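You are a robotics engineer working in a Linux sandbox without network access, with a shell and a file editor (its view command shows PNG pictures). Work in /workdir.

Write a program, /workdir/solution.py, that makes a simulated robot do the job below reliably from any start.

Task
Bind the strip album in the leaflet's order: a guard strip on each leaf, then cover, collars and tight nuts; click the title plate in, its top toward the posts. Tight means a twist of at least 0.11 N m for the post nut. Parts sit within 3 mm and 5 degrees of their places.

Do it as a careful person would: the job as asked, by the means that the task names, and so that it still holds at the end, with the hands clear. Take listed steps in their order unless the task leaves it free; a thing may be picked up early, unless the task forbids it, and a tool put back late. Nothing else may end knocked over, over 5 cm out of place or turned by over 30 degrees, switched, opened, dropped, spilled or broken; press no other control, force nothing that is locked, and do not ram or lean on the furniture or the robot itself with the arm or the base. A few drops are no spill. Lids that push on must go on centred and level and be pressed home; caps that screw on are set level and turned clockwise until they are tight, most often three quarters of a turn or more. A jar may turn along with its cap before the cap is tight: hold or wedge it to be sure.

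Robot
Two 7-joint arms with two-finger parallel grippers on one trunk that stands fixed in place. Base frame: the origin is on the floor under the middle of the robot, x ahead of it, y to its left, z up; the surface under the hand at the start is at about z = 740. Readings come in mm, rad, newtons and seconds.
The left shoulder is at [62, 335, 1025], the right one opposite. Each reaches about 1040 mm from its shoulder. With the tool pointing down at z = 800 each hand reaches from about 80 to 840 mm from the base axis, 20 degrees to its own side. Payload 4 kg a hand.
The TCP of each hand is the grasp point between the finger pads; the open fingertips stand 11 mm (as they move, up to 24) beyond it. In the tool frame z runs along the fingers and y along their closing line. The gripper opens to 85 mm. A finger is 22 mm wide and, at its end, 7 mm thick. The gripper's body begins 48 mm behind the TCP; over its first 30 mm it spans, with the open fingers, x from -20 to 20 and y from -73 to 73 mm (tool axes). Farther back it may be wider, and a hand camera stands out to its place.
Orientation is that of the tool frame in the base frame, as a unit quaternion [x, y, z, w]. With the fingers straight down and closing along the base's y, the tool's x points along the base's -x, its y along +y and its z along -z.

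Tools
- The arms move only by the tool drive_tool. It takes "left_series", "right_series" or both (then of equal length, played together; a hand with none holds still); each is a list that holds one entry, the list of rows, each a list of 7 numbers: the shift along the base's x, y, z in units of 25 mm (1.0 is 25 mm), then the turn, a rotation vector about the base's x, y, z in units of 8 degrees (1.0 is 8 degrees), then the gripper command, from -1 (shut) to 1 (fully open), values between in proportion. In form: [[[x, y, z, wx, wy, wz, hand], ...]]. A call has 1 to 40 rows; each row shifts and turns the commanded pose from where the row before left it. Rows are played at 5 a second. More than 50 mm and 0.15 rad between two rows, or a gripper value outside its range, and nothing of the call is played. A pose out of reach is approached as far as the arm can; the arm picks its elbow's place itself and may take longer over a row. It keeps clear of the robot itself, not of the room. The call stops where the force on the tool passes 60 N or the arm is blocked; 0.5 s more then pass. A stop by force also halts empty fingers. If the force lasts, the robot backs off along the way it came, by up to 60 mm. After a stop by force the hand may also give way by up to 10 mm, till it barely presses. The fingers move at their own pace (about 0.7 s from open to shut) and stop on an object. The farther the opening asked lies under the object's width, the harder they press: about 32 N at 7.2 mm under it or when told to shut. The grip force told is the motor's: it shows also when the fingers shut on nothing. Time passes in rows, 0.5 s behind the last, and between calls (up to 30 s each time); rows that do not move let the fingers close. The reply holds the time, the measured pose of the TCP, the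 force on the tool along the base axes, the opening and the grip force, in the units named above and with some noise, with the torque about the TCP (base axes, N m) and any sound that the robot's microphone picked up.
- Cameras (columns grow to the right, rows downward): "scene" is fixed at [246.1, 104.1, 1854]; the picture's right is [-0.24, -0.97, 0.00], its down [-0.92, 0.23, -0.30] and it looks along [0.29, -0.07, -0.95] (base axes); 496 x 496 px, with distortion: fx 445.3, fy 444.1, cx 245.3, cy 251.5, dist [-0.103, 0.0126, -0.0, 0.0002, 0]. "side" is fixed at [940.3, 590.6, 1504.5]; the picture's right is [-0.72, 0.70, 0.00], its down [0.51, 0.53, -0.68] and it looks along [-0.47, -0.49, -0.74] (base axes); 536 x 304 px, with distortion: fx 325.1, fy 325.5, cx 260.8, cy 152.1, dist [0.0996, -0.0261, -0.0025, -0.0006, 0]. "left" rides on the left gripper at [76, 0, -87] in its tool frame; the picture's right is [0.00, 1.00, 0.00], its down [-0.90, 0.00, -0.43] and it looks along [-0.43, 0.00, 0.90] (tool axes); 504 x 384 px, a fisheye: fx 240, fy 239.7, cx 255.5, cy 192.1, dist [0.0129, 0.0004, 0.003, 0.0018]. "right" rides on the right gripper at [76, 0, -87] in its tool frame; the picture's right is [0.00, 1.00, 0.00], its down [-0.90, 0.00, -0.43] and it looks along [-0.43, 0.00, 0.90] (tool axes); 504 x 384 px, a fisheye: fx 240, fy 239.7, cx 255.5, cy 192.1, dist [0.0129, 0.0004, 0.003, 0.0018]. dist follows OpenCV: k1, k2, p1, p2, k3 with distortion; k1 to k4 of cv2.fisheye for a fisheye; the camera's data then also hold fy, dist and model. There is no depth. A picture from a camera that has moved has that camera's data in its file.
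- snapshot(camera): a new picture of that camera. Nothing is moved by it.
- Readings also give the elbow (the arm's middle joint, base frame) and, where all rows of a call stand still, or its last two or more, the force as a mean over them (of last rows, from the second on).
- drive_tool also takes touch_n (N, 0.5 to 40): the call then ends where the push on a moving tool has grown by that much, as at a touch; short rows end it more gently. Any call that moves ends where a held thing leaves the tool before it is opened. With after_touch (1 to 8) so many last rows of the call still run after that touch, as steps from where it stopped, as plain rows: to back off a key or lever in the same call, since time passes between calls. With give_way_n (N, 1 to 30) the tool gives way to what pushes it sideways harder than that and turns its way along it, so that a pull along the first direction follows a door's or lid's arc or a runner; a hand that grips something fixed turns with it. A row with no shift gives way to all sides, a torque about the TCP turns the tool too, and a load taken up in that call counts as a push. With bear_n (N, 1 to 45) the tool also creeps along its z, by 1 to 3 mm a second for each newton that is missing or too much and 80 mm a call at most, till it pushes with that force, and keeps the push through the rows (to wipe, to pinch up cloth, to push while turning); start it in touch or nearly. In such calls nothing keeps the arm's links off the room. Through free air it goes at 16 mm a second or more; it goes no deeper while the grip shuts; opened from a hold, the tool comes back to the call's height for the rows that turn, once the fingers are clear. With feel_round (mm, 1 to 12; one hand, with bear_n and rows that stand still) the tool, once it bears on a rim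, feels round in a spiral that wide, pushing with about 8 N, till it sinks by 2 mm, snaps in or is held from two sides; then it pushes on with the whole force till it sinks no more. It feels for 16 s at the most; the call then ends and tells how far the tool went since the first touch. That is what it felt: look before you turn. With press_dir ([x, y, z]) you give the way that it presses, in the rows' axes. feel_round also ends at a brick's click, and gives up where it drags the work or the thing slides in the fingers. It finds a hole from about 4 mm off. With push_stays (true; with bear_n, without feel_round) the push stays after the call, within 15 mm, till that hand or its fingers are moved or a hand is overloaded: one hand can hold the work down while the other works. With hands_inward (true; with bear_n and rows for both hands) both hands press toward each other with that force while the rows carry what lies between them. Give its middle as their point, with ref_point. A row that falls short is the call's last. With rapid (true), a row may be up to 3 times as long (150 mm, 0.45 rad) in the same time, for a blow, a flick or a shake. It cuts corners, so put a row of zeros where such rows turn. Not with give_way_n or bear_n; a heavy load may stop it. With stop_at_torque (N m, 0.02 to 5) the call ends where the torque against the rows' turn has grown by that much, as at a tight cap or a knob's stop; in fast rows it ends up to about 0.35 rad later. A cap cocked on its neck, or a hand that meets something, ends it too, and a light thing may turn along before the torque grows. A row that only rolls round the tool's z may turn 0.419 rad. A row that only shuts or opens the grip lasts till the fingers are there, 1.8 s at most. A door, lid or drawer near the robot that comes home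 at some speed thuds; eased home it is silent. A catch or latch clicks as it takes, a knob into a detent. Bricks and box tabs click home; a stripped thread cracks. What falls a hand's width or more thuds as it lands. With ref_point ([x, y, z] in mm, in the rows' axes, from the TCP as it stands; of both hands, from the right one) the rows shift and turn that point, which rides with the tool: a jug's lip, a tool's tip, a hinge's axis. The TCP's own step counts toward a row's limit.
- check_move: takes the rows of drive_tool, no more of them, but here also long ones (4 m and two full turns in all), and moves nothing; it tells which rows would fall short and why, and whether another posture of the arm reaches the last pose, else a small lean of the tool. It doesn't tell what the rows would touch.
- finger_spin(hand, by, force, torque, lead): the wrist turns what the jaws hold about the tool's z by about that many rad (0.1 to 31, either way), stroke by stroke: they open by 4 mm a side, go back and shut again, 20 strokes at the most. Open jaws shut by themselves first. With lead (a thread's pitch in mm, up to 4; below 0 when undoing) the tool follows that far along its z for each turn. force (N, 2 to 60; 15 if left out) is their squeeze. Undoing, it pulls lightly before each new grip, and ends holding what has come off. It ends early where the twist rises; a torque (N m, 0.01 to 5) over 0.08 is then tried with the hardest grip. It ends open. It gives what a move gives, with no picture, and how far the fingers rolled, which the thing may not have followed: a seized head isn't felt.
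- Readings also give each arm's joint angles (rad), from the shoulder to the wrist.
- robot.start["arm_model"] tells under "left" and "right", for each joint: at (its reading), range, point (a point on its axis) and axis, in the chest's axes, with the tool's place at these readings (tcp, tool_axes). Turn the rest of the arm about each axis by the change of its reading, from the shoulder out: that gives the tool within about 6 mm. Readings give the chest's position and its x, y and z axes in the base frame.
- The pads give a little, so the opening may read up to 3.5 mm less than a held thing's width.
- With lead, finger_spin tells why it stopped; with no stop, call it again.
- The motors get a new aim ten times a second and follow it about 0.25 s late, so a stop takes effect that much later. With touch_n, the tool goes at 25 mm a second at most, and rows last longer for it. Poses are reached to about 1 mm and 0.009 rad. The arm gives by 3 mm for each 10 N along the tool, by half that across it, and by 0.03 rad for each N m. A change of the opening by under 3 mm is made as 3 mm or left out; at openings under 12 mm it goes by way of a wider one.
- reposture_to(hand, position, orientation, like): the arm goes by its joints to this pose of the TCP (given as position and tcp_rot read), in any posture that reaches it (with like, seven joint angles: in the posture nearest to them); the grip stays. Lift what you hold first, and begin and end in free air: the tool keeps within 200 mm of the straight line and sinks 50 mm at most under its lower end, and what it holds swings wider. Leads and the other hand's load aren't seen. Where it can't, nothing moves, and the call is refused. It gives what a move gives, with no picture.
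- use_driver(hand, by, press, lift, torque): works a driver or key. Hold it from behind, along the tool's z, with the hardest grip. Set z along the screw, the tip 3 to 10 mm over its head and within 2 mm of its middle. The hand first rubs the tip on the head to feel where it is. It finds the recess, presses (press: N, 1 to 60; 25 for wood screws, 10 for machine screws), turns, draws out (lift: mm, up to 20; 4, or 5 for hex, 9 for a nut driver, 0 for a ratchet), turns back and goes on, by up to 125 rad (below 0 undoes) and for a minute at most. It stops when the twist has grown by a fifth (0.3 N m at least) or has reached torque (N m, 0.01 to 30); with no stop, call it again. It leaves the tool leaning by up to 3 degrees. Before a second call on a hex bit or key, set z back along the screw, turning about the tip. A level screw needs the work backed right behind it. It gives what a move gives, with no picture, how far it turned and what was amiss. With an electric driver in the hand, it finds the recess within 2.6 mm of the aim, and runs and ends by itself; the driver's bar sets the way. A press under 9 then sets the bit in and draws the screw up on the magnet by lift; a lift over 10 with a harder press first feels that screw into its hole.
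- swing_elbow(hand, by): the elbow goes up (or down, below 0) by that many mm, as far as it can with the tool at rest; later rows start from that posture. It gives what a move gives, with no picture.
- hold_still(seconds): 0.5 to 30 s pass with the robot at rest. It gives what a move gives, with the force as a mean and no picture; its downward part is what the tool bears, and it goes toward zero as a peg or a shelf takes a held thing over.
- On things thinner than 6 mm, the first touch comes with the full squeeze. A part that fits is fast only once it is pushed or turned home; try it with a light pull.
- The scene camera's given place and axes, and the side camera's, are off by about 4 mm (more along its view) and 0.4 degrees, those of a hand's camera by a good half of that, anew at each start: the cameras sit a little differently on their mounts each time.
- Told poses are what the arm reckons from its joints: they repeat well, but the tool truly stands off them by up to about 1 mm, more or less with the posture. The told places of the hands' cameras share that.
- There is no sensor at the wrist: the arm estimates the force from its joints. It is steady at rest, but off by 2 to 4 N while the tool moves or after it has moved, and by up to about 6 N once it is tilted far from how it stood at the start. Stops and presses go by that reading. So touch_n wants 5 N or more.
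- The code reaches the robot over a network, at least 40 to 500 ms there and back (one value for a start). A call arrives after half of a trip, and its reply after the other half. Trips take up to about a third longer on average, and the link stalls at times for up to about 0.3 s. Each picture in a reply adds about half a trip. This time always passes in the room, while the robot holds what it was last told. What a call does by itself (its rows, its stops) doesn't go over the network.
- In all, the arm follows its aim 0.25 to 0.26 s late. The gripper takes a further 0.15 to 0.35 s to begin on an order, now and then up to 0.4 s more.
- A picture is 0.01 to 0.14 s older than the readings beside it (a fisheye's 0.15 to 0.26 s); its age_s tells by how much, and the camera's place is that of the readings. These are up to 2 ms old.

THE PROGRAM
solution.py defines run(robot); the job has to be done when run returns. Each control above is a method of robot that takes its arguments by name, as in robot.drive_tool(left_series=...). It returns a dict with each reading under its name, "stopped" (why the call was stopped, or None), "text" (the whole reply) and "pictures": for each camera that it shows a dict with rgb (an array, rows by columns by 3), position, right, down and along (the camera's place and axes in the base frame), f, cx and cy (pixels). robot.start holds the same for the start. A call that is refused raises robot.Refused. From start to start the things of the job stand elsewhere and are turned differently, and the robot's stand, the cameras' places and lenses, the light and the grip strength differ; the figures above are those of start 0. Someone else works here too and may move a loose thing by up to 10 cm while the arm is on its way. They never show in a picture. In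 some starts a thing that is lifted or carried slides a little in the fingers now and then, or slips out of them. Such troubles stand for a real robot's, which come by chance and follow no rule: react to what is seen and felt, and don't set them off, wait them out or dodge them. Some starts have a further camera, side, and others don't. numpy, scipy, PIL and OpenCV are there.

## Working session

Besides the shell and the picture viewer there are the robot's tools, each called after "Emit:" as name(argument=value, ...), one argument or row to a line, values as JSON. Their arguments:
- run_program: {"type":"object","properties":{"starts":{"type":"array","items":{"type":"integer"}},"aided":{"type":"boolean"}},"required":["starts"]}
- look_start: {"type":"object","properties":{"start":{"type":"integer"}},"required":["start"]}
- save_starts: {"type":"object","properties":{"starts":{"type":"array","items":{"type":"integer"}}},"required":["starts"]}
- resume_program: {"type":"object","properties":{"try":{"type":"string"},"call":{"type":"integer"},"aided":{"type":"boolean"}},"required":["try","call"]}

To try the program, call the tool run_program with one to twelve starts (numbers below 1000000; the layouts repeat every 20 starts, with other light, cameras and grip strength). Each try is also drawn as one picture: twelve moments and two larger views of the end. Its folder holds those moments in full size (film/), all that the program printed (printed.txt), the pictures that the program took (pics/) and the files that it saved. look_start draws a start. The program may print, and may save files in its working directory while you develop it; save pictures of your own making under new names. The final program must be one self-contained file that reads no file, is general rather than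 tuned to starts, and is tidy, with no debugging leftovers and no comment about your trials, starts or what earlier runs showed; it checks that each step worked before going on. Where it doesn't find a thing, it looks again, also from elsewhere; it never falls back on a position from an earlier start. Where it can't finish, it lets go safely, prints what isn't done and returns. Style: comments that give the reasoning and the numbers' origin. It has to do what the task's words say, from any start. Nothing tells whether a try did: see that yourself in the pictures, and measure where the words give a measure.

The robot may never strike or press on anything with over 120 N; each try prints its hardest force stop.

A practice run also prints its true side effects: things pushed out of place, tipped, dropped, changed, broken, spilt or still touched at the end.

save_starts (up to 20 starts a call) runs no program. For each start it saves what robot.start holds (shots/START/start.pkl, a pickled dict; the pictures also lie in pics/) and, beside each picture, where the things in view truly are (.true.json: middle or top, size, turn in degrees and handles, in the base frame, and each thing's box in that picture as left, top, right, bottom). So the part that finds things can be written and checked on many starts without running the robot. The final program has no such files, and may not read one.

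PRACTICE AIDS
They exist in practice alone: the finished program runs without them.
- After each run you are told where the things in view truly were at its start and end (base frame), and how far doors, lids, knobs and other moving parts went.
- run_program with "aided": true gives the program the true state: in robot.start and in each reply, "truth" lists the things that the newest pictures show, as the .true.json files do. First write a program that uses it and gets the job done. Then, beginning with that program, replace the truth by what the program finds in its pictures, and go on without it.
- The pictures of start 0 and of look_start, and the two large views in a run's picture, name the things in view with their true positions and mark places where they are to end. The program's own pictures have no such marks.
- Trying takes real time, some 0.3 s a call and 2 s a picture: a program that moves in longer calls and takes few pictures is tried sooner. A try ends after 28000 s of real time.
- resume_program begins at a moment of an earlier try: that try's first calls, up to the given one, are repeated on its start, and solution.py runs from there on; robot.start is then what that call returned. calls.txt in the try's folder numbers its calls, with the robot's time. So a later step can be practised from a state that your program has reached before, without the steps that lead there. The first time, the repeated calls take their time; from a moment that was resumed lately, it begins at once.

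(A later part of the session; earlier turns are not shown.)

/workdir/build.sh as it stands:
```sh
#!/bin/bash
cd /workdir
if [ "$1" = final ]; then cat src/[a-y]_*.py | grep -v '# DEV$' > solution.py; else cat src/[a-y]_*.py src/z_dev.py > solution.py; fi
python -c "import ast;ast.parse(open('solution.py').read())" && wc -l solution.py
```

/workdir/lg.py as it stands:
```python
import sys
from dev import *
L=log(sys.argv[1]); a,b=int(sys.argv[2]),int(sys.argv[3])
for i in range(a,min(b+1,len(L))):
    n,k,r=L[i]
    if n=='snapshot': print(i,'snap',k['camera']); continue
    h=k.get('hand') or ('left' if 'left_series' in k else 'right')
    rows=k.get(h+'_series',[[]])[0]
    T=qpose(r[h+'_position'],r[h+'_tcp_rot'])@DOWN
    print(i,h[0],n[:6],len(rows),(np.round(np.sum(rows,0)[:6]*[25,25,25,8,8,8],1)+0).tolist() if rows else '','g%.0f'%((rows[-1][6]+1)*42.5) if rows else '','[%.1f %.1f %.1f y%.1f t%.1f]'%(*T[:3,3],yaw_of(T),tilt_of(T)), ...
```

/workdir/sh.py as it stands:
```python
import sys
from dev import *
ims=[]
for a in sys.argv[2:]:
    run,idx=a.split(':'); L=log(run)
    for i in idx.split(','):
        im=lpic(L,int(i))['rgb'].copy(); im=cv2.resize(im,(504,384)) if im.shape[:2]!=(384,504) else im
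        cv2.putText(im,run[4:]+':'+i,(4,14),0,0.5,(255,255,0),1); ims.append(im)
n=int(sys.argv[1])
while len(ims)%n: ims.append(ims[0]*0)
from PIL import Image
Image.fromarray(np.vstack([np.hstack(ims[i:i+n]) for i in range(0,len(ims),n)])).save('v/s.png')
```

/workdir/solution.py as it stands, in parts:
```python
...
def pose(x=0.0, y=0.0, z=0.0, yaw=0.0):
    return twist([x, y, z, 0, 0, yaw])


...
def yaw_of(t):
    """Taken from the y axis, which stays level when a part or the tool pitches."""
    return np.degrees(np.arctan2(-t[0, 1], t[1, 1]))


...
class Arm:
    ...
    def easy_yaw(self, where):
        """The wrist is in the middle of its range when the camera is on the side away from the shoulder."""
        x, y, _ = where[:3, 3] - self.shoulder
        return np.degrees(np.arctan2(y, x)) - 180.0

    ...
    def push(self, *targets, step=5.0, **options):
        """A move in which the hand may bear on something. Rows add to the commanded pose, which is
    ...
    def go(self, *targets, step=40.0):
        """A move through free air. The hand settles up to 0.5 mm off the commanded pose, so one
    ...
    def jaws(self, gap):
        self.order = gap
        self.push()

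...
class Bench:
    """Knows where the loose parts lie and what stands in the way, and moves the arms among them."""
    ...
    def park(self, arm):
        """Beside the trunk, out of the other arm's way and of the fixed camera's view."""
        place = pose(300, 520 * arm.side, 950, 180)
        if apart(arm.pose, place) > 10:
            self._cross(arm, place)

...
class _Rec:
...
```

View /workdir/v/s.png

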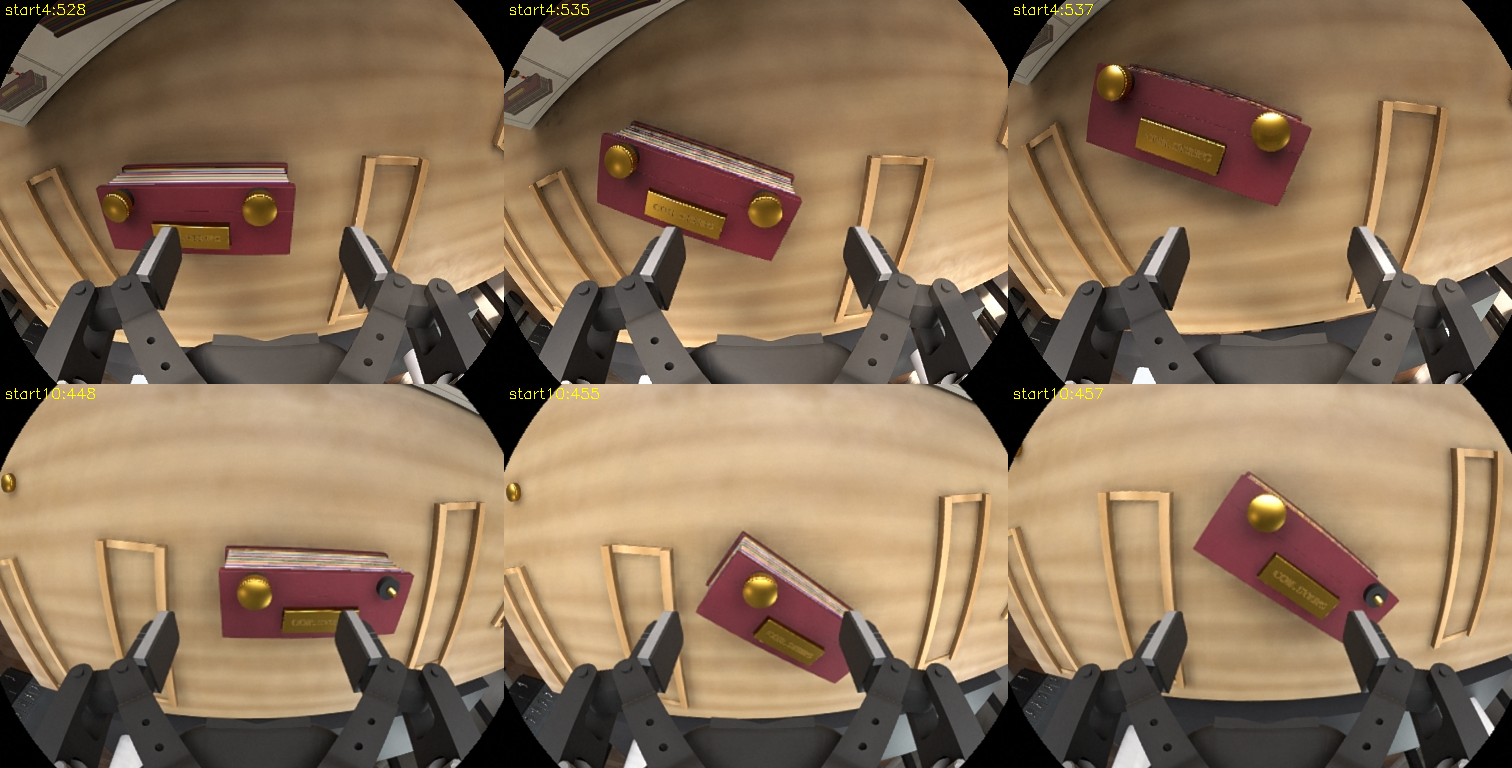

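```bash
cd /workdir && cat > t22.py <<'E'
import glob,numpy as np,re
np.set_printoptions(suppress=True,linewidth=220,precision=2)
for f in sorted(glob.glob('runs/014_start*/dev.txt')):
    base=None
    for l in open(f):
        if ' probe ' not in l: continue
        head,data=l.rsplit('|',1); d=np.array(eval(data)); w=head.split()
        if w[4]=='free':
            base=d if w[5]=='-1.5' else np.vstack([base,d]); 
            if w[5]!='-1.5': print(f[9:-8],w[3],'free',base[:10,0].mean().round(2),base[10:,0].mean().round(2),base[:,0].std().round(2))
            continue
        t=d[:,0]-base[:,0].mean(); n=len(t)//2*2
        print('   ',w[4],w[6],' '.join(w[12:]),'Fz %.1f %.1f'%(d[:3,1].mean()-base[:,1].mean(),d[-3:,1].mean()-base[:,1].mean()),' '.join('%3.0f'%(100*x) for x in t[:n].reshape(-1,2).mean(1)))
E
python t22.py
```

```text
start15 0 free -0.04 -0.1 0.07
    cw 32.9 [-93.0] Fz 8.0 7.7  13  19  21  28  30  24  20
    ccw 32.7 [-92.0] Fz 4.9 4.6 -10  -5  -1  -2  -4 -12 -21 -13 -10 -21 -22 -12
    cw2 32.6 [-93.0] Fz 4.8 5.3   8   5  10  16  16  13  13  18  15  26  21  15  13  12   1   8   2
start15 1 free 0.04 -0.06 0.08
    ccw 32.2 [-92.0] Fz 9.8 8.9 -27 -26 -19 -12 -11 -10 -11 -13 -18 -12  -4  -8
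    cw2 32.9 [-93.0] Fz 8.6 6.3  -5  -8 -14  -5  -4  -2   3  -3   7   4   8  10  13  15  23  20   5
start2 0 free 0.1 0.18 0.07
    cw 35.3 [165.0] Fz 11.0 10.0  15  -3   2   2   6   7  20
    ccw 35.7 [166.0] Fz 7.9 6.4  -7 -16 -27 -29 -22  -8   2  -4 -12 -23  -6  -6
    cw2 36.1 [165.0] Fz 4.2 4.0  -1 -13 -16   2   2  14  16   9   2   9  19  20  34  16  23  26  26
start2 1 free 0.08 0.09 0.1
    ccw 35.8 [166.0] Fz 8.1 8.5 -21 -16 -24 -36 -29 -23  -8  -5  -4  -4   4  -5
    cw2 35.4 [165.0] Fz 8.8 6.4  -3  -3   1   1   2   3   4   7  20  20  25  32  21  24  22   7  14
start3 0 free -0.04 0.07 0.07
    cw 33.2 [-86.0] Fz 11.0 8.2  20  20  18  11  14  14  18
    ccw 33.9 [-86.0] Fz 8.4 4.4  -6  -4  -1 -11 -29 -25 -33 -28 -26 -23 -15 -18
    cw2 33.8 [-87.0] Fz 3.9 2.5  -8  -8   1   8  10  21  24  29  14  10   5   5  11  14   9   8  12
start3 1 free -0.05 -0.07 0.06
    ccw 34.2 [-86.0] Fz 10.3 9.7  -8 -10  -5  -6  -7 -12 -14  -8  -4  12   4   1
    cw2 34.3 [-87.0] Fz 9.3 5.3  -4  -8   2  13   4   5  10  14  21  10   8  18  29  31  25  20   5
start5 0 free 0.02 -0.02 0.07
    cw 31.0 [-99.0] Fz 11.1 9.0  12   8  12  14  14  15  12
    ccw 30.9 [-99.0] Fz 8.7 5.2  -4 -10  -8 -10 -11  -4  -6 -10 -11 -12  -2  -8
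    cw2 30.3 [-100.0] Fz 7.2 4.3   6   1  -2   1  -5   2   6  18  22  23  18  16  24  26  34  24  20
start5 1 free 0.0 0.08 0.07
    ccw 30.8 [-99.0] Fz 12.7 6.6  -7 -12 -20 -24 -15 -24 -22 -22 -21 -16 -13  -8
    cw2 31.3 [-100.0] Fz 5.8 3.3  25  25  19  14  -2  10   9   7   3  20  16  19   8  11   9   9  -3
start6 0 free 0.05 0.1 0.13
    cw 30.4 [76.0] Fz 10.6 8.9  -4  -9   1  -2   4   3   0
    ccw 30.9 [77.0] Fz 7.4 5.5 -12 -15 -12 -13 -14 -14 -24  -9 -16 -22 -12   7
    cw2 30.8 [76.0] Fz 5.5 4.5  16   7  11  14  29  10   5   3   8  10  13   3   1   8   2  16  10
start6 1 free 0.03 -0.06 0.08
    ccw 30.7 [77.0] Fz 8.7 7.7  -9  -9  -8  -6   2  -2  -3  -0  -1  -1  11   9
    cw2 30.8 [76.0] Fz 7.6 5.2   4   3   5  12  11  15  15  19  18  19  25  21  34  36  22  25  19
```

```bash
cd /workdir && cat > x6.py <<'E'

def run(robot):
    global R
    R=_Rec(robot); b=Bench(R,[]); arm=b.arms[0]
    b.park(b.arms[1])
    h=pose(530,-30,900); h=pose(530,-30,900,arm.easy_yaw(h)+138)
    arm.go(h); arm.jaws(20)
    for tq in (0.03,0.05,0.07,0.1,0.14):
        out=[]
        for k in range(5):
            t0=R.clock
            try: arm.push(arm.aim@pose(yaw=-138),arm.aim@pose(yaw=-276),stop_at_torque=tq) if k==4 else arm.push(h,h@pose(yaw=-276),stop_at_torque=tq)
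            except Trouble as t: msg=str(t)
            out.append((round((yaw_of(h)-yaw_of(arm.pose))%360),round(R.clock-t0,1)))
            if arm.stopped: msg=arm.stopped
            arm.go(h)
        print(tq,out)
    print(msg)
E
./build.sh; cat x6.py >> solution.py
```

```text
1556 solution.py
```

Emit:
run_program(
  starts=[0],
  aided=true,
)

```text
start 0: the program ran to its end; ended at 266 s after 55 calls; force stops 0; side effects: none; picture: runs/015_start0/film.png
truly, at the start (base frame, mm): album back board middle [584.0, -2.0, 773.0], turned -173.0 degrees; yellow album leaf middle [595.0, -171.0, 753.0], turned -75.0 degrees; guard strip middle [416.0, 369.0, 752.0], turned -90.0 degrees; blue album leaf middle [431.0, 165.0, 753.0], turned -97.0 degrees; guard strip middle [461.0, 368.0, 752.0], turned -90.0 degrees; red album leaf middle [511.0, -194.0, 753.0], turned -75.0 degrees; guard strip middle [506.0, 368.0, 752.0], turned -90.0 degrees; green album leaf middle [604.0, 143.0, 753.0], turned -97.0 degrees; guard strip middle [551.0, 368.0, 752.0], turned -90.0 degrees; orange album leaf middle [427.0, -216.0, 753.0], turned -75.0 degrees; guard strip middle [596.0, 368.0, 752.0], turned -90.0 degrees; purple album leaf middle [517.0, 154.0, 753.0], turned -97.0 degrees; guard strip middle [641.0, 367.0, 752.0], turned -90.0 degrees; album cover middle [483.0, -409.0, 753.0], turned -117.0 degrees; post collar middle [682.0, -136.0, 743.0], turned 67.0 degrees; post collar middle [674.0, 175.0, 743.0], turned -48.0 degrees
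truly, at the end (base frame, mm): album back board middle [584.0, -2.0, 773.0], turned -173.0 degrees; yellow album leaf middle [595.0, -171.0, 753.0], turned -75.0 degrees; guard strip middle [416.0, 369.0, 752.0], turned -90.0 degrees; blue album leaf middle [431.0, 165.0, 753.0], turned -97.0 degrees; guard strip middle [461.0, 368.0, 752.0], turned -90.0 degrees; red album leaf middle [511.0, -194.0, 753.0], turned -75.0 degrees; guard strip middle [506.0, 368.0, 752.0], turned -90.0 degrees; green album leaf middle [604.0, 143.0, 753.0], turned -97.0 degrees; guard strip middle [551.0, 368.0, 752.0], turned -90.0 degrees; orange album leaf middle [427.0, -216.0, 753.0], turned -75.0 degrees; guard strip middle [596.0, 368.0, 752.0], turned -90.0 degrees; purple album leaf middle [517.0, 154.0, 753.0], turned -97.0 degrees; guard strip middle [641.0, 367.0, 752.0], turned -90.0 degrees; album cover middle [483.0, -409.0, 753.0], turned -117.0 degrees; post collar middle [682.0, -136.0, 743.0], turned 67.0 degrees; post collar middle [674.0, 175.0, 743.0], turned -48.0 degrees
0.03 [(1, 1.4), (276, 5.5), (276, 5.6), (276, 6.1), (1, 1.3)]
0.05 [(276, 5.9), (276, 5.6), (276, 5.8), (276, 5.4), (276, 5.0)]
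0.07 [(11, 1.6), (276, 5.8), (276, 5.6), (276, 5.7), (21, 1.8)]
0.1 [(31, 1.9), (3, 1.4), (276, 6.0), (276, 5.5), (276, 8.5)]
0.14 [(276, 5.7), (276, 5.3), (276, 5.3), (276, 5.8), (276, 8.4)]
stopped in row 14 (right hand): the torque grew by the amount asked; the commanded pose is now the measured one
```

```bash
cd /workdir && for s in 1 7; do echo "--- $s"; sed -n '/== title plate 0/,/== title plate 4/p' runs/014_start$s/dev.txt | grep -v " plan \| title -\?[0-9]" | cut -c1-150; done
```

```text
--- 1
313 651s == title plate 0
315 658s   measure title plate [415.4 -436.0 750.0 y75.1 t0.0] 0.88 58
316 661s   astray right [-0.9  1.3  0.4  0.2  0.   0.2]
318 662s   measure title plate [416.1 -435.6 749.9 y75.0 t0.0] 0.84 58
318 662s   agree [416.1 -435.6 750.0 y75.0 t0.0] 0.8
322 673s   feel right [-0.4 -0.4 0.2 -0.2 -0.3 0.0] False
323 675s   grip right title plate 20.0 [0.2 0.0 -28.5 0.0 0.0 0.0]
325 679s   load [0.8 0.3 -0.1 -0.1 0.5 -0.4] 1.0 20.0
325 679s   measure cover [488.3 -69.5 782.4 y-118.1 t0.7] 0.89 161
325 679s   track [-0.1 -0.3 -0.1 0.0 0.0 -0.1] posts [0.4 0.0 -0.0 0.0 0.0 -0.1] 0.58 19
327 681s   load [1.7 -0.3 -0.2 0.0 2.1 0.3] 0.82 20.0
327 681s   measure cover [488.4 -68.7 784.8 y-118.1 t0.5] 0.88 130
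327 681s   track [-0.6 -0.0 0.3 0.0 0.0 0.1] posts [0.6 0.2 -0.0 0.0 0.0 -0.0] 0.88 52
329 685s   feel right [0.1 0.0 14.2 0.0 0.3 0.1] True
330 690s   wriggle [-0.1 0.0 4.0 0.1 0.4 -0.0]
332 693s   feel right [-0.0 -0.4 14.0 0.1 0.4 -0.2] True
333 698s   wriggle [-0.4 0.4 4.4 0.2 0.0 -0.0]
335 701s   feel right [0.3 0.2 14.0 0.2 -0.0 -0.1] True
336 706s   wriggle [-0.9 -0.4 4.5 -0.2 0.3 -0.1]
338 709s   feel right [0.5 0.3 13.7 -0.2 0.2 -0.0] True
338 709s TROUBLE the title plate stays on the rim of its recess
338 709s == title plate 1
338 709s set down title plate [553.8 -96.9 768.6 y-118.0 t2.6]
340 715s   feel right [0.0 -0.4 0.9 0.2 -0.0 0.2] False
343 720s   measure title plate [552.3 -98.6 740.8 y-118.5 t0.0] 0.91 58
345 722s   measure title plate [552.5 -99.1 740.8 y-117.9 t0.0] 0.78 51
345 722s   agree [552.1 -99.4 740.0 y-117.9 t0.0] 0.7
349 729s   feel right [-0.1 0.1 -0.3 0.2 0.1 0.1] False
350 730s TROUBLE the title plate is not in the fingers
350 730s == title plate 2
353 734s   measure title plate [548.2 -97.3 740.0 y-118.4 t0.0] 0.83 58
355 737s   measure title plate [548.3 -97.6 739.9 y-118.6 t0.0] 0.81 53
355 737s   agree [548.3 -97.6 740.0 y-118.6 t0.0] 0.4
359 744s   feel right [-0.2 -0.1 -0.1 -0.2 -0.1 0.0] False
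360 746s TROUBLE the title plate is not in the fingers
360 746s == title plate 3
363 750s   measure title plate [543.5 -95.2 740.0 y-118.5 t0.0] 0.97 58
365 752s   measure title plate [543.7 -95.4 740.0 y-118.3 t0.0] 0.97 58
365 752s   agree [543.8 -95.4 740.0 y-118.3 t0.0] 0.3
369 759s   feel right [-0.4 1.2 4.0 -0.2 0.3 0.3] False
369 759s TROUBLE something is in the way of the title plate
369 759s == title plate 4
--- 7
325 575s == title plate 0
327 579s   measure title plate [491.4 -397.5 749.9 y-62.1 t0.0] 0.93 58
329 581s   measure title plate [491.1 -397.4 749.9 y-62.8 t0.0] 0.86 58
329 581s   agree [491.0 -397.4 750.0 y-62.8 t0.0] 0.4
333 587s   feel right [-0.1 0.8 0.4 -0.1 -0.1 -0.1] False
334 588s   grip right title plate 20.2 [0.1 0.0 -28.7 0.0 0.0 0.0]
336 593s   load [1.9 0.2 -0.3 -0.0 2.3 -0.4] 0.86 20.2
336 593s TROUBLE the title plate has shifted in the fingers
336 593s == title plate 1
336 593s set down title plate [417.0 -42.0 768.7 y-86.8 t0.0]
338 599s   feel right [0.2 1.0 1.0 -0.1 0.1 -0.0] False
341 603s   measure title plate [417.4 -41.4 741.0 y-87.6 t0.0] 0.83 58
343 605s   measure title plate [417.8 -41.7 740.9 y-87.6 t0.0] 0.86 58
343 605s   agree [418.0 -42.2 740.0 y-87.6 t0.0] 0.8
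351 613s   feel right [-0.2 -0.3 -0.1 0.0 0.1 -0.3] False
352 614s TROUBLE the title plate is not in the fingers
352 614s == title plate 2
355 618s   measure title plate [422.2 -41.6 740.0 y-88.3 t0.0] 0.9 58
357 620s   measure title plate [422.1 -41.7 739.9 y-88.4 t0.0] 0.79 53
357 620s   agree [422.1 -41.7 740.0 y-88.4 t0.0] 0.1
367 630s   feel right [0.5 -0.2 -0.1 -0.1 0.1 0.2] False
368 631s TROUBLE the title plate is not in the fingers
368 631s == title plate 3
371 635s   measure title plate [426.9 -41.5 740.0 y-89.6 t0.0] 0.97 58
373 637s   measure title plate [427.2 -41.0 740.0 y-89.0 t0.0] 0.86 58
373 637s   agree [427.2 -41.0 740.0 y-89.0 t0.0] 0.6
383 647s   feel right [-0.4 0.4 5.8 0.5 0.2 -0.1] True
383 647s TROUBLE something is in the way of the title plate
383 647s == title plate 4
```

```bash
cd /workdir && python lg.py 014_start1 321 370 | cut -c1-190; python sh.py 3 014_start1:325,327,345,347,355,367
```

```text
321 r drive_ 30 [-13.3, -48.4, 13.9, 0.0, 0.0, 180.1] g33 [415.6 -435.2 800.6 y-105.0 t0.3] [1.2, 0.3, 0.4] 0.28 gap 33.6 0.1    
322 r drive_ 7 [0.2, -0.2, -22.1, 0.0, -0.1, 0.0] g33 [415.8 -435.2 778.5 y-105.0 t0.3] [0.6, 2.4, -0.1] 0.23 gap 33.6 0.0    
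323 r drive_ 2 [0.0, 0.0, 0.0, 0.0, 0.0, 0.0] g12 [415.9 -435.2 778.8 y-105.0 t0.1] [0.4, 1.9, -0.1] 0.19 gap 20.0 26.7    
324 r drive_ 19 [50.3, 343.9, 67.7, 0.0, 0.0, -13.1] g12 [466.5 -90.9 846.8 y-117.7 t0.0] [1.8, 1.0, -1.2] 0.04 gap 20.0 26.7    
325 snap right
326 r drive_ 5 [14.0, 27.6, -21.7, -0.5, 0.2, 0.2] g12 [480.1 -63.6 824.7 y-117.7 t0.5] [0.0, -0.5, 0.3] 0.21 gap 20.0 26.4    
327 snap right
328 r drive_ 2 [2.0, 2.8, -2.5, -1.9, 1.0, -0.2] g12 [481.7 -61.0 822.4 y-117.8 t2.7] [0.1, 1.1, -0.4] 0.21 gap 20.0 26.6    
329 r drive_ 17 [0.2, 0.0, -15.6, 0.0, 0.0, 0.0] g12 [482.6 -60.5 820.8 y-117.8 t2.3] [0.2, 1.1, 1.8] 0.2 gap 20.0 27.2 stopped in row 6 (right hand): the force on the tool changed by as muc
330 r drive_ 21 [0.0, 0.0, -5.0, 0.0, 0.0, 0.0] g12 [482.7 -60.3 819.8 y-117.8 t2.0] [-0.7, -0.3, 7.5] 0.16 gap 20.0 27.0    
331 r drive_ 2 [0.0, 0.0, 4.0, 0.0, 0.0, 0.0] g12 [481.6 -60.9 820.8 y-117.8 t2.4] [-0.2, 0.1, 2.2] 0.1 gap 20.0 26.0    
332 r drive_ 15 [-0.3, -0.5, -13.2, -0.3, 0.2, -0.1] g12 [482.3 -60.2 820.6 y-118.1 t2.2] [0.0, -0.2, 2.1] 0.01 gap 20.0 26.2 stopped in row 6 (right hand): the force on the tool changed by 
333 r drive_ 21 [0.0, 0.0, -5.0, 0.0, 0.0, 0.0] g12 [482.9 -59.9 820.0 y-118.1 t2.2] [0.7, 0.5, 7.9] 0.01 gap 20.0 27.0    
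334 r drive_ 2 [0.0, 0.0, 4.4, 0.0, 0.0, 0.0] g12 [482.7 -60.5 820.6 y-118.1 t2.6] [0.1, 1.1, 2.5] 0.03 gap 20.0 26.5    
335 r drive_ 15 [0.0, -0.8, -13.4, -0.3, 0.3, 0.1] g12 [482.6 -60.8 820.6 y-118.0 t2.7] [0.5, 1.0, 2.2] -0.03 gap 20.0 26.3 stopped in row 6 (right hand): the force on the tool changed by as
336 r drive_ 21 [0.0, 0.0, -5.0, 0.0, 0.0, 0.0] g12 [482.8 -59.6 820.0 y-118.1 t2.4] [0.4, 0.7, 8.0] 0.11 gap 20.0 26.8    
337 r drive_ 2 [0.0, 0.0, 4.4, 0.0, 0.0, 0.0] g12 [481.7 -61.0 820.6 y-118.0 t2.8] [0.3, 1.7, 1.6] 0.08 gap 20.0 25.9    
338 r drive_ 15 [-0.3, -0.2, -13.4, 0.1, 0.1, 0.0] g12 [482.6 -61.0 820.4 y-118.0 t2.5] [0.1, 1.2, 3.1] 0.13 gap 20.0 25.8 stopped in row 6 (right hand): the force on the tool changed by as 
339 r drive_ 9 [71.2, -35.9, -16.8, -0.3, -0.1, 0.0] g12 [553.1 -96.8 803.2 y-118.0 t3.1] [0.9, 2.0, -1.0] 0.21 gap 20.0 26.7    
340 r drive_ 13 [0.2, 0.0, -34.8, 0.1, -0.1, 0.0] g12 [553.5 -96.7 769.5 y-117.8 t2.7] [-0.3, 1.7, 2.5] 0.38 gap 20.0 26.9    
341 r drive_ 2 [0.0, 0.0, 0.0, 0.0, 0.0, 0.0] g33 [554.4 -98.0 769.1 y-118.0 t2.7] [2.3, 0.5, 1.8] 0.21 gap 32.8 0.1    
342 r drive_ 9 [-12.6, -37.6, 81.4, 9.9, 12.9, -0.3] g33 [540.7 -133.9 850.1 y-117.9 t15.9] [0.9, 2.1, -0.4] 0.35 gap 32.8 0.1    
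343 snap right
344 r drive_ 6 [17.2, 32.4, -38.5, 0.0, 0.0, -0.6] g33 [557.5 -101.8 811.1 y-118.4 t16.0] [-1.0, 1.2, 0.2] 0.14 gap 32.8 0.0    
345 snap right
346 r drive_ 4 [-29.2, -41.8, 25.6, -7.5, -14.1, 0.6] g33 [528.1 -143.5 837.8 y-118.0 t0.3] [0.5, 1.5, 0.1] 0.03 gap 33.2 0.1    
347 snap right
348 r drive_ 8 [29.5, 41.0, -45.7, 7.4, 14.1, 0.0] g33 [558.1 -102.6 791.1 y-117.9 t15.8] [0.1, 1.6, -0.2] 0.31 gap 33.2 0.1    
349 r drive_ 7 [0.0, 0.0, -21.8, 0.2, 0.0, 0.0] g33 [558.1 -102.5 769.3 y-117.7 t15.8] [0.7, 1.2, -0.6] 0.17 gap 32.8 0.0    
350 r drive_ 2 [0.0, 0.0, 0.0, 0.0, 0.0, 0.0] g12 [558.3 -102.4 770.3 y-117.7 t15.8] [1.2, 1.4, 1.6] 0.11 gap 12.0 0.0    
351 r drive_ 2 [0.0, 0.0, 0.0, 0.0, 0.0, 0.0] g33 [558.0 -102.5 770.0 y-117.7 t15.8] [0.8, 1.4, -0.2] 0.09 gap 32.8 0.1    
352 r drive_ 7 [-20.0, -28.7, 80.4, -3.3, -6.2, 0.0] g33 [538.4 -131.5 850.5 y-117.9 t9.0] [0.7, 1.8, -0.7] 0.24 gap 32.8 0.0    
353 snap right
354 r drive_ 6 [15.9, 30.9, -38.6, 3.2, 6.2, -0.5] g33 [554.3 -100.5 811.2 y-118.5 t15.9] [0.5, 1.4, 0.2] 0.24 gap 32.8 0.0    
355 snap right
356 r drive_ 3 [-29.8, -41.0, 25.5, -7.6, -14.1, -0.1] g33 [524.3 -140.8 837.0 y-118.6 t0.2] [0.3, 1.8, -0.6] 0.2 gap 33.2 0.2    
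357 snap right
358 r drive_ 8 [29.8, 40.5, -45.4, 7.6, 14.0, 0.0] g33 [554.3 -101.4 791.3 y-118.5 t15.7] [-0.5, 1.5, 0.0] 0.27 gap 32.8 0.1    
359 r drive_ 7 [0.0, 0.2, -21.9, 0.1, 0.1, 0.0] g33 [554.2 -100.6 769.5 y-118.5 t16.2] [-0.7, 1.5, -0.3] 0.49 gap 32.8 0.1    
360 r drive_ 2 [0.0, 0.0, 0.0, 0.0, 0.0, 0.0] g12 [554.0 -100.9 770.2 y-118.5 t16.2] [0.7, 2.3, 2.2] 0.43 gap 12.0 0.1    
361 r drive_ 2 [0.0, 0.0, 0.0, 0.0, 0.0, 0.0] g33 [554.0 -101.0 768.8 y-118.5 t16.2] [1.0, 2.8, -0.5] 0.47 gap 33.2 0.1    
362 r drive_ 9 [-24.4, -26.9, 80.4, -7.7, -14.0, 0.0] g33 [529.2 -127.4 849.5 y-118.6 t0.5] [1.2, 1.8, -1.5] 0.15 gap 33.2 0.0    
363 snap right
364 r drive_ 6 [13.9, 32.4, -39.5, -0.1, -0.1, 0.1] g33 [542.9 -95.8 809.2 y-118.6 t0.3] [1.0, 1.8, -1.2] 0.02 gap 33.2 0.1    
365 snap right
366 r drive_ 3 [-23.2, -44.0, 27.0, 0.1, 0.0, 0.2] g33 [519.6 -139.7 836.7 y-118.0 t0.1] [0.8, 1.5, -1.4] 0.0 gap 33.2 0.1    
367 snap right
368 r drive_ 8 [23.8, 44.1, -41.5, 0.0, 0.0, -0.1] g33 [543.6 -95.7 794.7 y-118.0 t0.0] [0.2, 1.6, -1.2] 0.12 gap 33.2 0.0    
369 r drive_ 8 [0.1, 0.1, -26.8, 0.0, 0.0, -0.1] g33 [545.0 -95.6 772.3 y-118.0 t0.4] [2.0, 1.1, 6.6] 0.29 gap 33.2 0.0    
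370 r drive_ 7 [-16.6, -30.8, 81.7, 0.0, 0.0, 0.0] g33 [527.8 -126.0 849.9 y-118.5 t0.1] [1.5, 1.5, -0.2] 0.17 gap 33.2 0.0    
```

View /workdir/v/s.png

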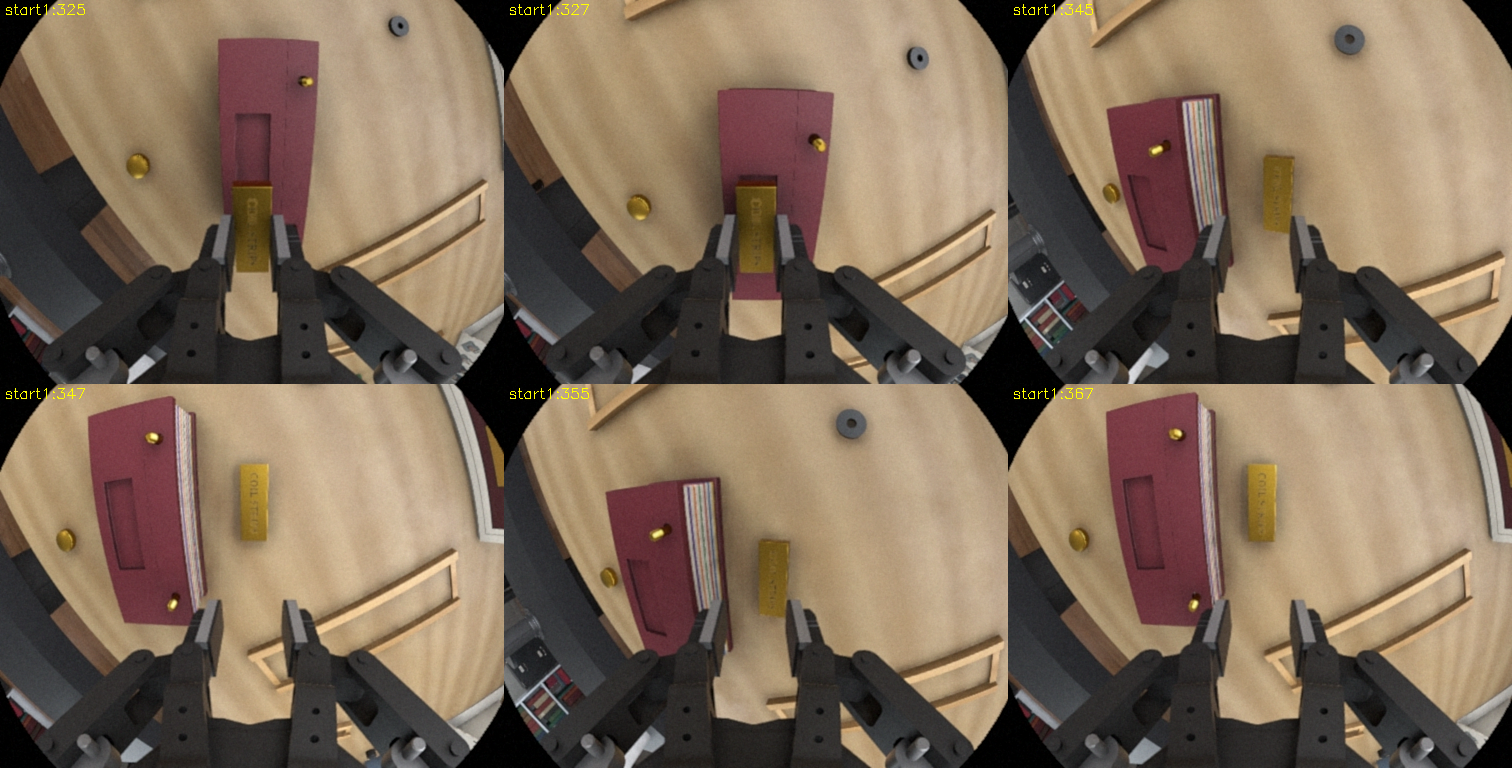

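```bash
cd /workdir && echo "--- 12"; sed -n '/== yellow leaf 0/,/grip/p' runs/014_start12/dev.txt | grep -v " plan \|survey [^y]" | cut -c1-170 | head -40;  sed -n '/== orange leaf 0/,/== orange leaf 1/p' runs/014_start12/dev.txt | grep -v " plan \|survey [^o]" | cut -c1-170; echo "--- 18";  sed -n '/== yellow leaf 0/,/== guard strip 0/p' runs/014_start18/dev.txt | grep -v " plan " | cut -c1-150 | head -60
```

```text
--- 12
50 139s == yellow leaf 0
66 174s survey yellow leaf [(0.51, '[686.0 -204.0 750.0 y-85.5 t0.0]')]
81 222s survey yellow leaf [(0.43, '[686.0 -204.0 750.0 y-85.5 t0.0]')]
81 222s TROUBLE no yellow leaf is to be seen
81 222s == yellow leaf 1
96 269s survey yellow leaf [(0.58, '[686.0 -204.0 750.0 y-85.5 t0.0]')]
98 290s   measure yellow leaf [690.0 -203.5 749.7 y-86.5 t0.7] 1.0 288
100 293s   measure yellow leaf [690.1 -203.7 749.9 y-86.5 t0.3] 0.99 285
100 293s   agree [690.1 -203.6 749.8 y-86.5 t0.0] 0.2
102 296s   feel right [-0.3 0.2 -0.2 -0.0 -0.0 -0.4] False
103 299s   grip right yellow leaf 56.1 [0.3 0.0 -16.3 0.0 0.0 0.0]
269 607s == orange leaf 0
285 642s survey orange leaf [(0.11, '[594.0 -208.0 750.0 y4.5 t0.0]')]
300 684s survey orange leaf [(0.14, '[686.0 132.0 750.0 y-90.0 t0.0]')]
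300 684s TROUBLE no orange leaf is to be seen
300 684s == orange leaf 1
--- 18
36 110s == yellow leaf 0
39 119s   measure yellow leaf [597.3 -263.1 749.7 y-95.6 t1.1] 0.99 288
41 126s   measure yellow leaf [597.4 -263.9 749.4 y-95.6 t0.5] 0.99 285
41 126s   agree [597.4 -263.8 749.7 y-95.6 t0.0] 0.6
43 129s   feel right [-0.1 -0.1 -0.4 0.0 -0.0 0.1] False
44 132s   grip right yellow leaf 56.0 [0.1 0.0 -16.0 0.0 0.0 0.0]
46 136s   load [-0.4 0.2 -0.2 -1.5 0.1 -0.1] 0.95 56.0
46 136s   measure back board [408.8 -38.9 736.8 y-169.6 t0.7] 0.97 173
46 136s set down yellow leaf [596.8 -264.0 765.9 y-95.5 t1.5]
48 144s   feel right [-0.4 0.7 1.6 -0.3 0.1 0.3] False
52 151s   measure back board [410.2 -40.7 740.3 y-169.4 t0.7] 0.87 272
52 151s   track [0.5 0.1 -0.2 0.0 0.0 0.1] posts [0.1 -0.0 -0.1 0.0 0.0 0.1] 0.83 296
52 151s TROUBLE the album was not where it had been
52 151s == yellow leaf 1
54 155s   measure yellow leaf [597.4 -263.8 749.5 y-95.5 t1.3] 1.0 289
56 157s   measure yellow leaf [597.6 -264.2 749.3 y-95.4 t0.8] 0.99 285
56 157s   agree [597.6 -264.1 749.6 y-95.4 t0.0] 0.4
58 161s   feel right [0.5 0.0 -0.6 -0.3 0.1 0.2] False
59 163s   grip right yellow leaf 56.0 [-0.5 0.0 -15.9 0.0 0.0 0.0]
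60 165s TROUBLE the yellow leaf is not in the fingers
60 165s == yellow leaf 2
63 168s   measure yellow leaf [529.1 -211.0 756.6 y-135.1 t6.4] 0.4 292
69 176s around yellow leaf [(0.61, '[531.5 -214.8 750.0 y49.5 t0.0]'), (0.35, '[419.5 -246.8 750.0 y85.5 t0.0]'), (0.05, '[431.0 65.1 748.0 y-92.9 t0.
70 183s   astray right [ 0.3 -1.5  0.9  0.1 -0.   0. ]
72 184s   measure yellow leaf [531.6 -213.5 755.5 y-132.9 t10.5] 0.98 286
74 191s   measure yellow leaf [531.8 -213.6 755.2 y-132.7 t10.0] 0.99 286
74 191s   agree [531.8 -213.6 755.2 y-132.7 t10.0] 0.2
76 194s   feel right [-0.0 -0.0 0.2 0.0 0.1 0.1] False
77 196s   grip right yellow leaf 56.0 [0.1 0.0 -12.5 -8.5 -5.5 0.3]
77 196s set down yellow leaf [595.5 -264.8 762.0 y-96.3 t10.1]
79 203s   feel right [-1.6 1.0 12.7 -0.1 0.0 -0.0] True
82 207s   measure yellow leaf [598.4 -263.1 749.4 y-97.0 t0.3] 1.0 289
84 209s   measure yellow leaf [598.5 -263.3 749.8 y-96.9 t0.8] 0.98 285
84 209s   agree [598.5 -263.3 749.9 y-96.9 t0.0] 0.3
86 213s   feel right [0.4 0.6 0.0 -0.2 0.2 0.0] False
87 214s   grip right yellow leaf 56.0 [-0.4 0.0 -16.5 0.0 0.0 0.0]
89 219s   load [-0.7 0.1 0.6 -0.7 -0.2 0.2] 0.96 56.0
89 219s   measure back board [409.3 -38.8 736.9 y-169.7 t0.8] 0.87 182
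89 219s set down yellow leaf [598.0 -264.4 765.8 y-97.1 t0.8]
91 227s   feel right [-0.0 0.7 0.9 -0.4 0.1 0.3] False
95 234s   measure back board [410.6 -40.7 740.7 y-169.4 t0.8] 0.85 272
95 234s   track [-0.0 0.2 -0.0 0.0 0.0 -0.1] posts [0.0 0.0 -0.0 0.0 0.0 -0.0] 0.77 296
95 234s TROUBLE the album was not where it had been
95 234s == yellow leaf 3
97 239s   measure yellow leaf [598.4 -263.9 749.0 y-96.8 t1.0] 1.0 289
99 241s   measure yellow leaf [598.5 -264.1 749.7 y-96.7 t0.3] 0.98 285
99 241s   agree [598.5 -264.1 749.8 y-96.7 t0.0] 0.3
101 244s   feel right [-0.2 0.4 -0.2 -0.2 -0.0 0.1] False
102 246s   grip right yellow leaf 56.0 [0.2 0.0 -16.2 0.0 0.0 0.0]
103 248s TROUBLE the yellow leaf is not in the fingers
103 248s == yellow leaf 4
106 251s   measure yellow leaf [619.3 -265.5 750.4 y82.5 t4.3] 0.5 280
112 260s around yellow leaf [(0.81, '[618.3 -264.4 750.0 y81.0 t0.0]'), (0.19, '[458.3 -248.4 750.0 y85.5 t0.0]'), (0.06, '[431.2 64.9 748.0 y-88.5 t0
114 266s   measure yellow leaf [620.4 -265.6 749.7 y-97.2 t1.3] 1.0 288
116 272s   measure yellow leaf [620.2 -266.5 749.4 y-97.3 t0.3] 0.98 285
116 272s   agree [620.2 -266.4 749.8 y-97.3 t0.0] 0.6
118 276s   feel right [0.5 0.7 0.3 0.1 0.1 0.1] False
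119 278s   grip right yellow leaf 56.0 [-0.5 0.0 -16.7 0.0 0.0 0.0]
121 282s   load [-0.6 0.1 0.5 -0.9 -0.1 0.4] 0.95 56.0
121 282s   measure back board [408.7 -39.4 737.7 y-169.6 t0.3] 0.9 175
```

```bash
cd /workdir && grep -h "not in the fingers" runs/014_start{18,6}/dev.txt; for c in $(grep "not in the fingers" runs/014_start18/dev.txt | cut -d' ' -f1); do python lg.py 014_start18 $((c-1)) $c | cut -c1-330; done;  c=$(grep "not in the fingers" runs/014_start6/dev.txt | cut -d' ' -f1); python lg.py 014_start6 $((c-1)) $c | cut -c1-330; grep -h -B2 "set down" runs/014_start{18,2}/dev.txt | grep measure | cut -c1-120
```

```text
60 165s TROUBLE the yellow leaf is not in the fingers
103 248s TROUBLE the yellow leaf is not in the fingers
213 463s TROUBLE the red leaf is not in the fingers
326 679s TROUBLE the orange leaf is not in the fingers
353 735s TROUBLE the orange leaf is not in the fingers
364 753s TROUBLE the orange leaf is not in the fingers
298 587s TROUBLE the cover is not in the fingers
59 r drive_ 2 [0.0, 0.0, 0.0, 0.0, 0.0, 0.0] g48 [597.6 -264.6 765.8 y-95.4 t0.3] [1.1, 0.9, 0.2] -0.16 gap 56.0 26.3    
60 r drive_ 17 [-168.5, 120.2, 67.4, 0.0, 0.0, -73.9] g48 [499.1 -195.1 835.1 y-139.0 t0.3] [1.1, 1.7, -0.8] -0.08 gap 45.1 0.0 stopped in row 10 (right hand): the held thing left the tool; the commanded pose is now the measured one   
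102 r drive_ 2 [0.0, 0.0, 0.0, 0.0, 0.0, 0.0] g48 [599.0 -263.9 766.1 y-96.6 t0.2] [1.1, 0.4, 0.4] 0.01 gap 56.0 25.9    
103 r drive_ 17 [-168.9, 120.1, 67.5, 0.0, 0.0, -72.7] g48 [586.3 -256.1 835.7 y-102.1 t0.3] [0.7, 1.8, -1.0] -0.03 gap 47.9 0.1 stopped in row 5 (right hand): the held thing left the tool; the commanded pose is now the measured one   
212 r drive_ 15 [83.8, -114.7, -33.1, -1.4, -1.2, 71.9] g48 [511.0 -259.2 801.2 y-98.0 t2.0] [0.4, 0.2, 0.0] -0.11 gap 56.0 26.1    
213 r drive_ 13 [0.1, 0.0, -35.0, 0.0, 0.0, 0.1] g48 [511.3 -259.0 788.1 y-97.5 t2.0] [-0.7, 0.5, 2.0] 0.0 gap 45.1 0.0 stopped in row 5 (right hand): the held thing left the tool; the commanded pose is now the measured one   
325 r drive_ 2 [0.0, 0.0, 0.0, 0.0, 0.0, 0.0] g48 [425.6 -246.5 766.7 y-96.2 t0.4] [-0.1, 1.2, -0.1] 0.03 gap 56.0 26.3    
326 r drive_ 17 [0.1, 101.4, 67.1, 0.0, 0.0, -73.8] g48 [425.7 -244.3 835.5 y-97.7 t0.4] [-0.7, 1.2, -0.1] -0.02 gap 47.9 0.0 stopped in row 5 (right hand): the held thing left the tool; the commanded pose is now the measured one   
352 r drive_ 16 [-1.4, -101.3, -32.5, -1.2, -1.0, 73.7] g48 [425.5 -246.7 800.8 y-96.3 t1.4] [0.4, 1.3, 0.6] 0.01 gap 56.0 26.4    
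353 r drive_ 13 [-0.3, 0.1, -34.9, 0.0, -0.1, 0.1] g48 [425.4 -246.7 771.4 y-96.3 t1.8] [-1.2, 0.9, 1.0] 0.01 gap 47.9 0.1 stopped in row 11 (right hand): the held thing left the tool; the commanded pose is now the measured one   
363 snap right
364 r drive_ 16 [7.4, -103.5, -32.7, -1.0, -1.1, 73.4] g48 [430.4 -212.3 835.8 y-122.1 t1.0] [-0.4, 2.2, 0.6] -0.17 gap 47.9 0.0 stopped in row 9 (right hand): the held thing left the tool; the commanded pose is now the measured one   
297 r drive_ 2 [0.0, 0.0, 0.0, 0.0, 0.0, 0.0] g50 [742.3 -349.5 769.7 y63.6 t0.4] [1.3, 1.5, -0.5] -0.07 gap 58.0 24.2    
298 r drive_ 34 [-242.6, 400.1, 67.0, 0.0, 0.0, 193.4] g50 [499.8 51.4 837.6 y-103.3 t0.2] [0.1, -0.1, -1.3] 0.01 gap 49.2 0.0 stopped in row 34 (right hand): the held thing left the tool; the commanded pose is now the measured one   
46 136s   measure back board [408.8 -38.9 736.8 y-169.6 t0.7] 0.97 173
89 219s   measure back board [409.3 -38.8 736.9 y-169.7 t0.8] 0.87 182
211 457s   measure guard strip [411.5 -63.1 759.1 y-170.6 t1.7] 0.94 103
311 647s   measure guard strip [410.5 -63.8 772.1 y-170.3 t2.8] 0.86 100
336 694s   measure guard strip [411.4 -63.7 772.9 y-170.9 t5.2] 0.8 100
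351 727s   measure guard strip [411.3 -63.9 773.0 y-171.6 t5.0] 0.76 101
363 750s   measure guard strip [411.0 -63.3 772.1 y-171.2 t4.6] 0.75 102
384 787s   measure guard strip [411.8 -63.5 772.7 y-172.9 t5.3] 0.79 100
399 820s   measure guard strip [411.5 -62.4 771.0 y-171.6 t5.4] 0.79 102
414 853s   measure guard strip [410.5 -62.5 771.0 y8.9 t2.3] 0.77 104
389 748s   measure cover [573.2 -27.4 786.0 y179.2 t2.5] 0.74 171
424 812s   measure cover [574.6 -26.4 787.2 y-178.8 t3.6] 0.83 161
```

```bash
cd /workdir && grep -n "snapshot" runs/014_start12/calls.txt | sed -n '1,400p' | awk -F: '{print $2}' | awk '$1>269 && $1<=300 {printf $1","}'; grep -m14 "survey" runs/014_start12/dev.txt | cut -c1-200; python sh.py 3 014_start12:271,273,275,285,287,289
```

```text
272,274,276,279,281,283,285,287,289,291,294,296,298,300,18 42s survey yellow leaf [(0.52, '[686.0 -204.0 750.0 y-85.5 t0.0]')]
18 42s survey blue leaf [(0.95, '[538.0 168.0 750.0 y-90.0 t0.0]')]
18 42s survey red leaf [(0.88, '[602.0 -212.0 750.0 y-85.5 t0.0]')]
18 42s survey green leaf [(0.91, '[710.0 164.0 750.0 y-90.0 t0.0]')]
18 42s survey orange leaf [(0.33, '[638.0 -208.0 750.0 y-85.5 t0.0]')]
18 42s survey purple leaf [(0.94, '[622.0 168.0 750.0 y-90.0 t0.0]')]
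18 42s survey back board [(0.8, '[690.0 -20.0 740.0 y-72.0 t0.0]')]
18 42s survey cover [(0.68, '[786.0 -380.0 750.0 y-81.0 t0.0]')]
18 42s survey guard strip [(0.93, '[680.0 350.0 750.0 y75.5 t0.0]'), (0.93, '[637.5 357.5 750.0 y75.5 t0.0]'), (0.93, '[722.5 337.5 750.0 y75.5 t0.0]'), (0.92, '[592.5 370.0 750.0 y75.5 t0.0]'), (0.92
18 42s survey title plate [(0.62, '[707.5 -245.0 750.0 y-83.1 t0.0]')]
18 42s survey collar [(0.95, '[470.0 57.5 740.0 y-0.0 t0.0]'), (0.89, '[775.0 165.0 740.0 y-0.0 t0.0]')]
18 42s survey nut [(0.86, '[510.0 15.0 740.0 y-0.0 t0.0]'), (0.83, '[550.0 57.5 740.0 y-0.0 t0.0]')]
66 174s survey yellow leaf [(0.51, '[686.0 -204.0 750.0 y-85.5 t0.0]')]
66 174s survey blue leaf [(0.94, '[542.0 164.0 750.0 y-90.0 t0.0]')]Traceback (most recent call last):
  File "/workdir/sh.py", line 7, in <module>
    im=lpic(L,int(i))['rgb'].copy(); im=cv2.resize(im,(504,384)) if im.shape[:2]!=(384,504) else im
       ~~~~^^^^^^^^^^
  File "/workdir/dev.py", line 24, in lpic
    P=L[i][2]['pictures']; p=dict(P[c] if c else list(P.values())[0]); p['rgb']=cv2.imdecode(p['png'],1); return p
                                                 ~~~~~~~~~~~~~~~~^^^
IndexError: list index out of range
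```

```bash
cd /workdir && python sh.py 3 014_start12:272,274,285 014_start18:311,336 014_start2:424
```

```text
(no output)
```

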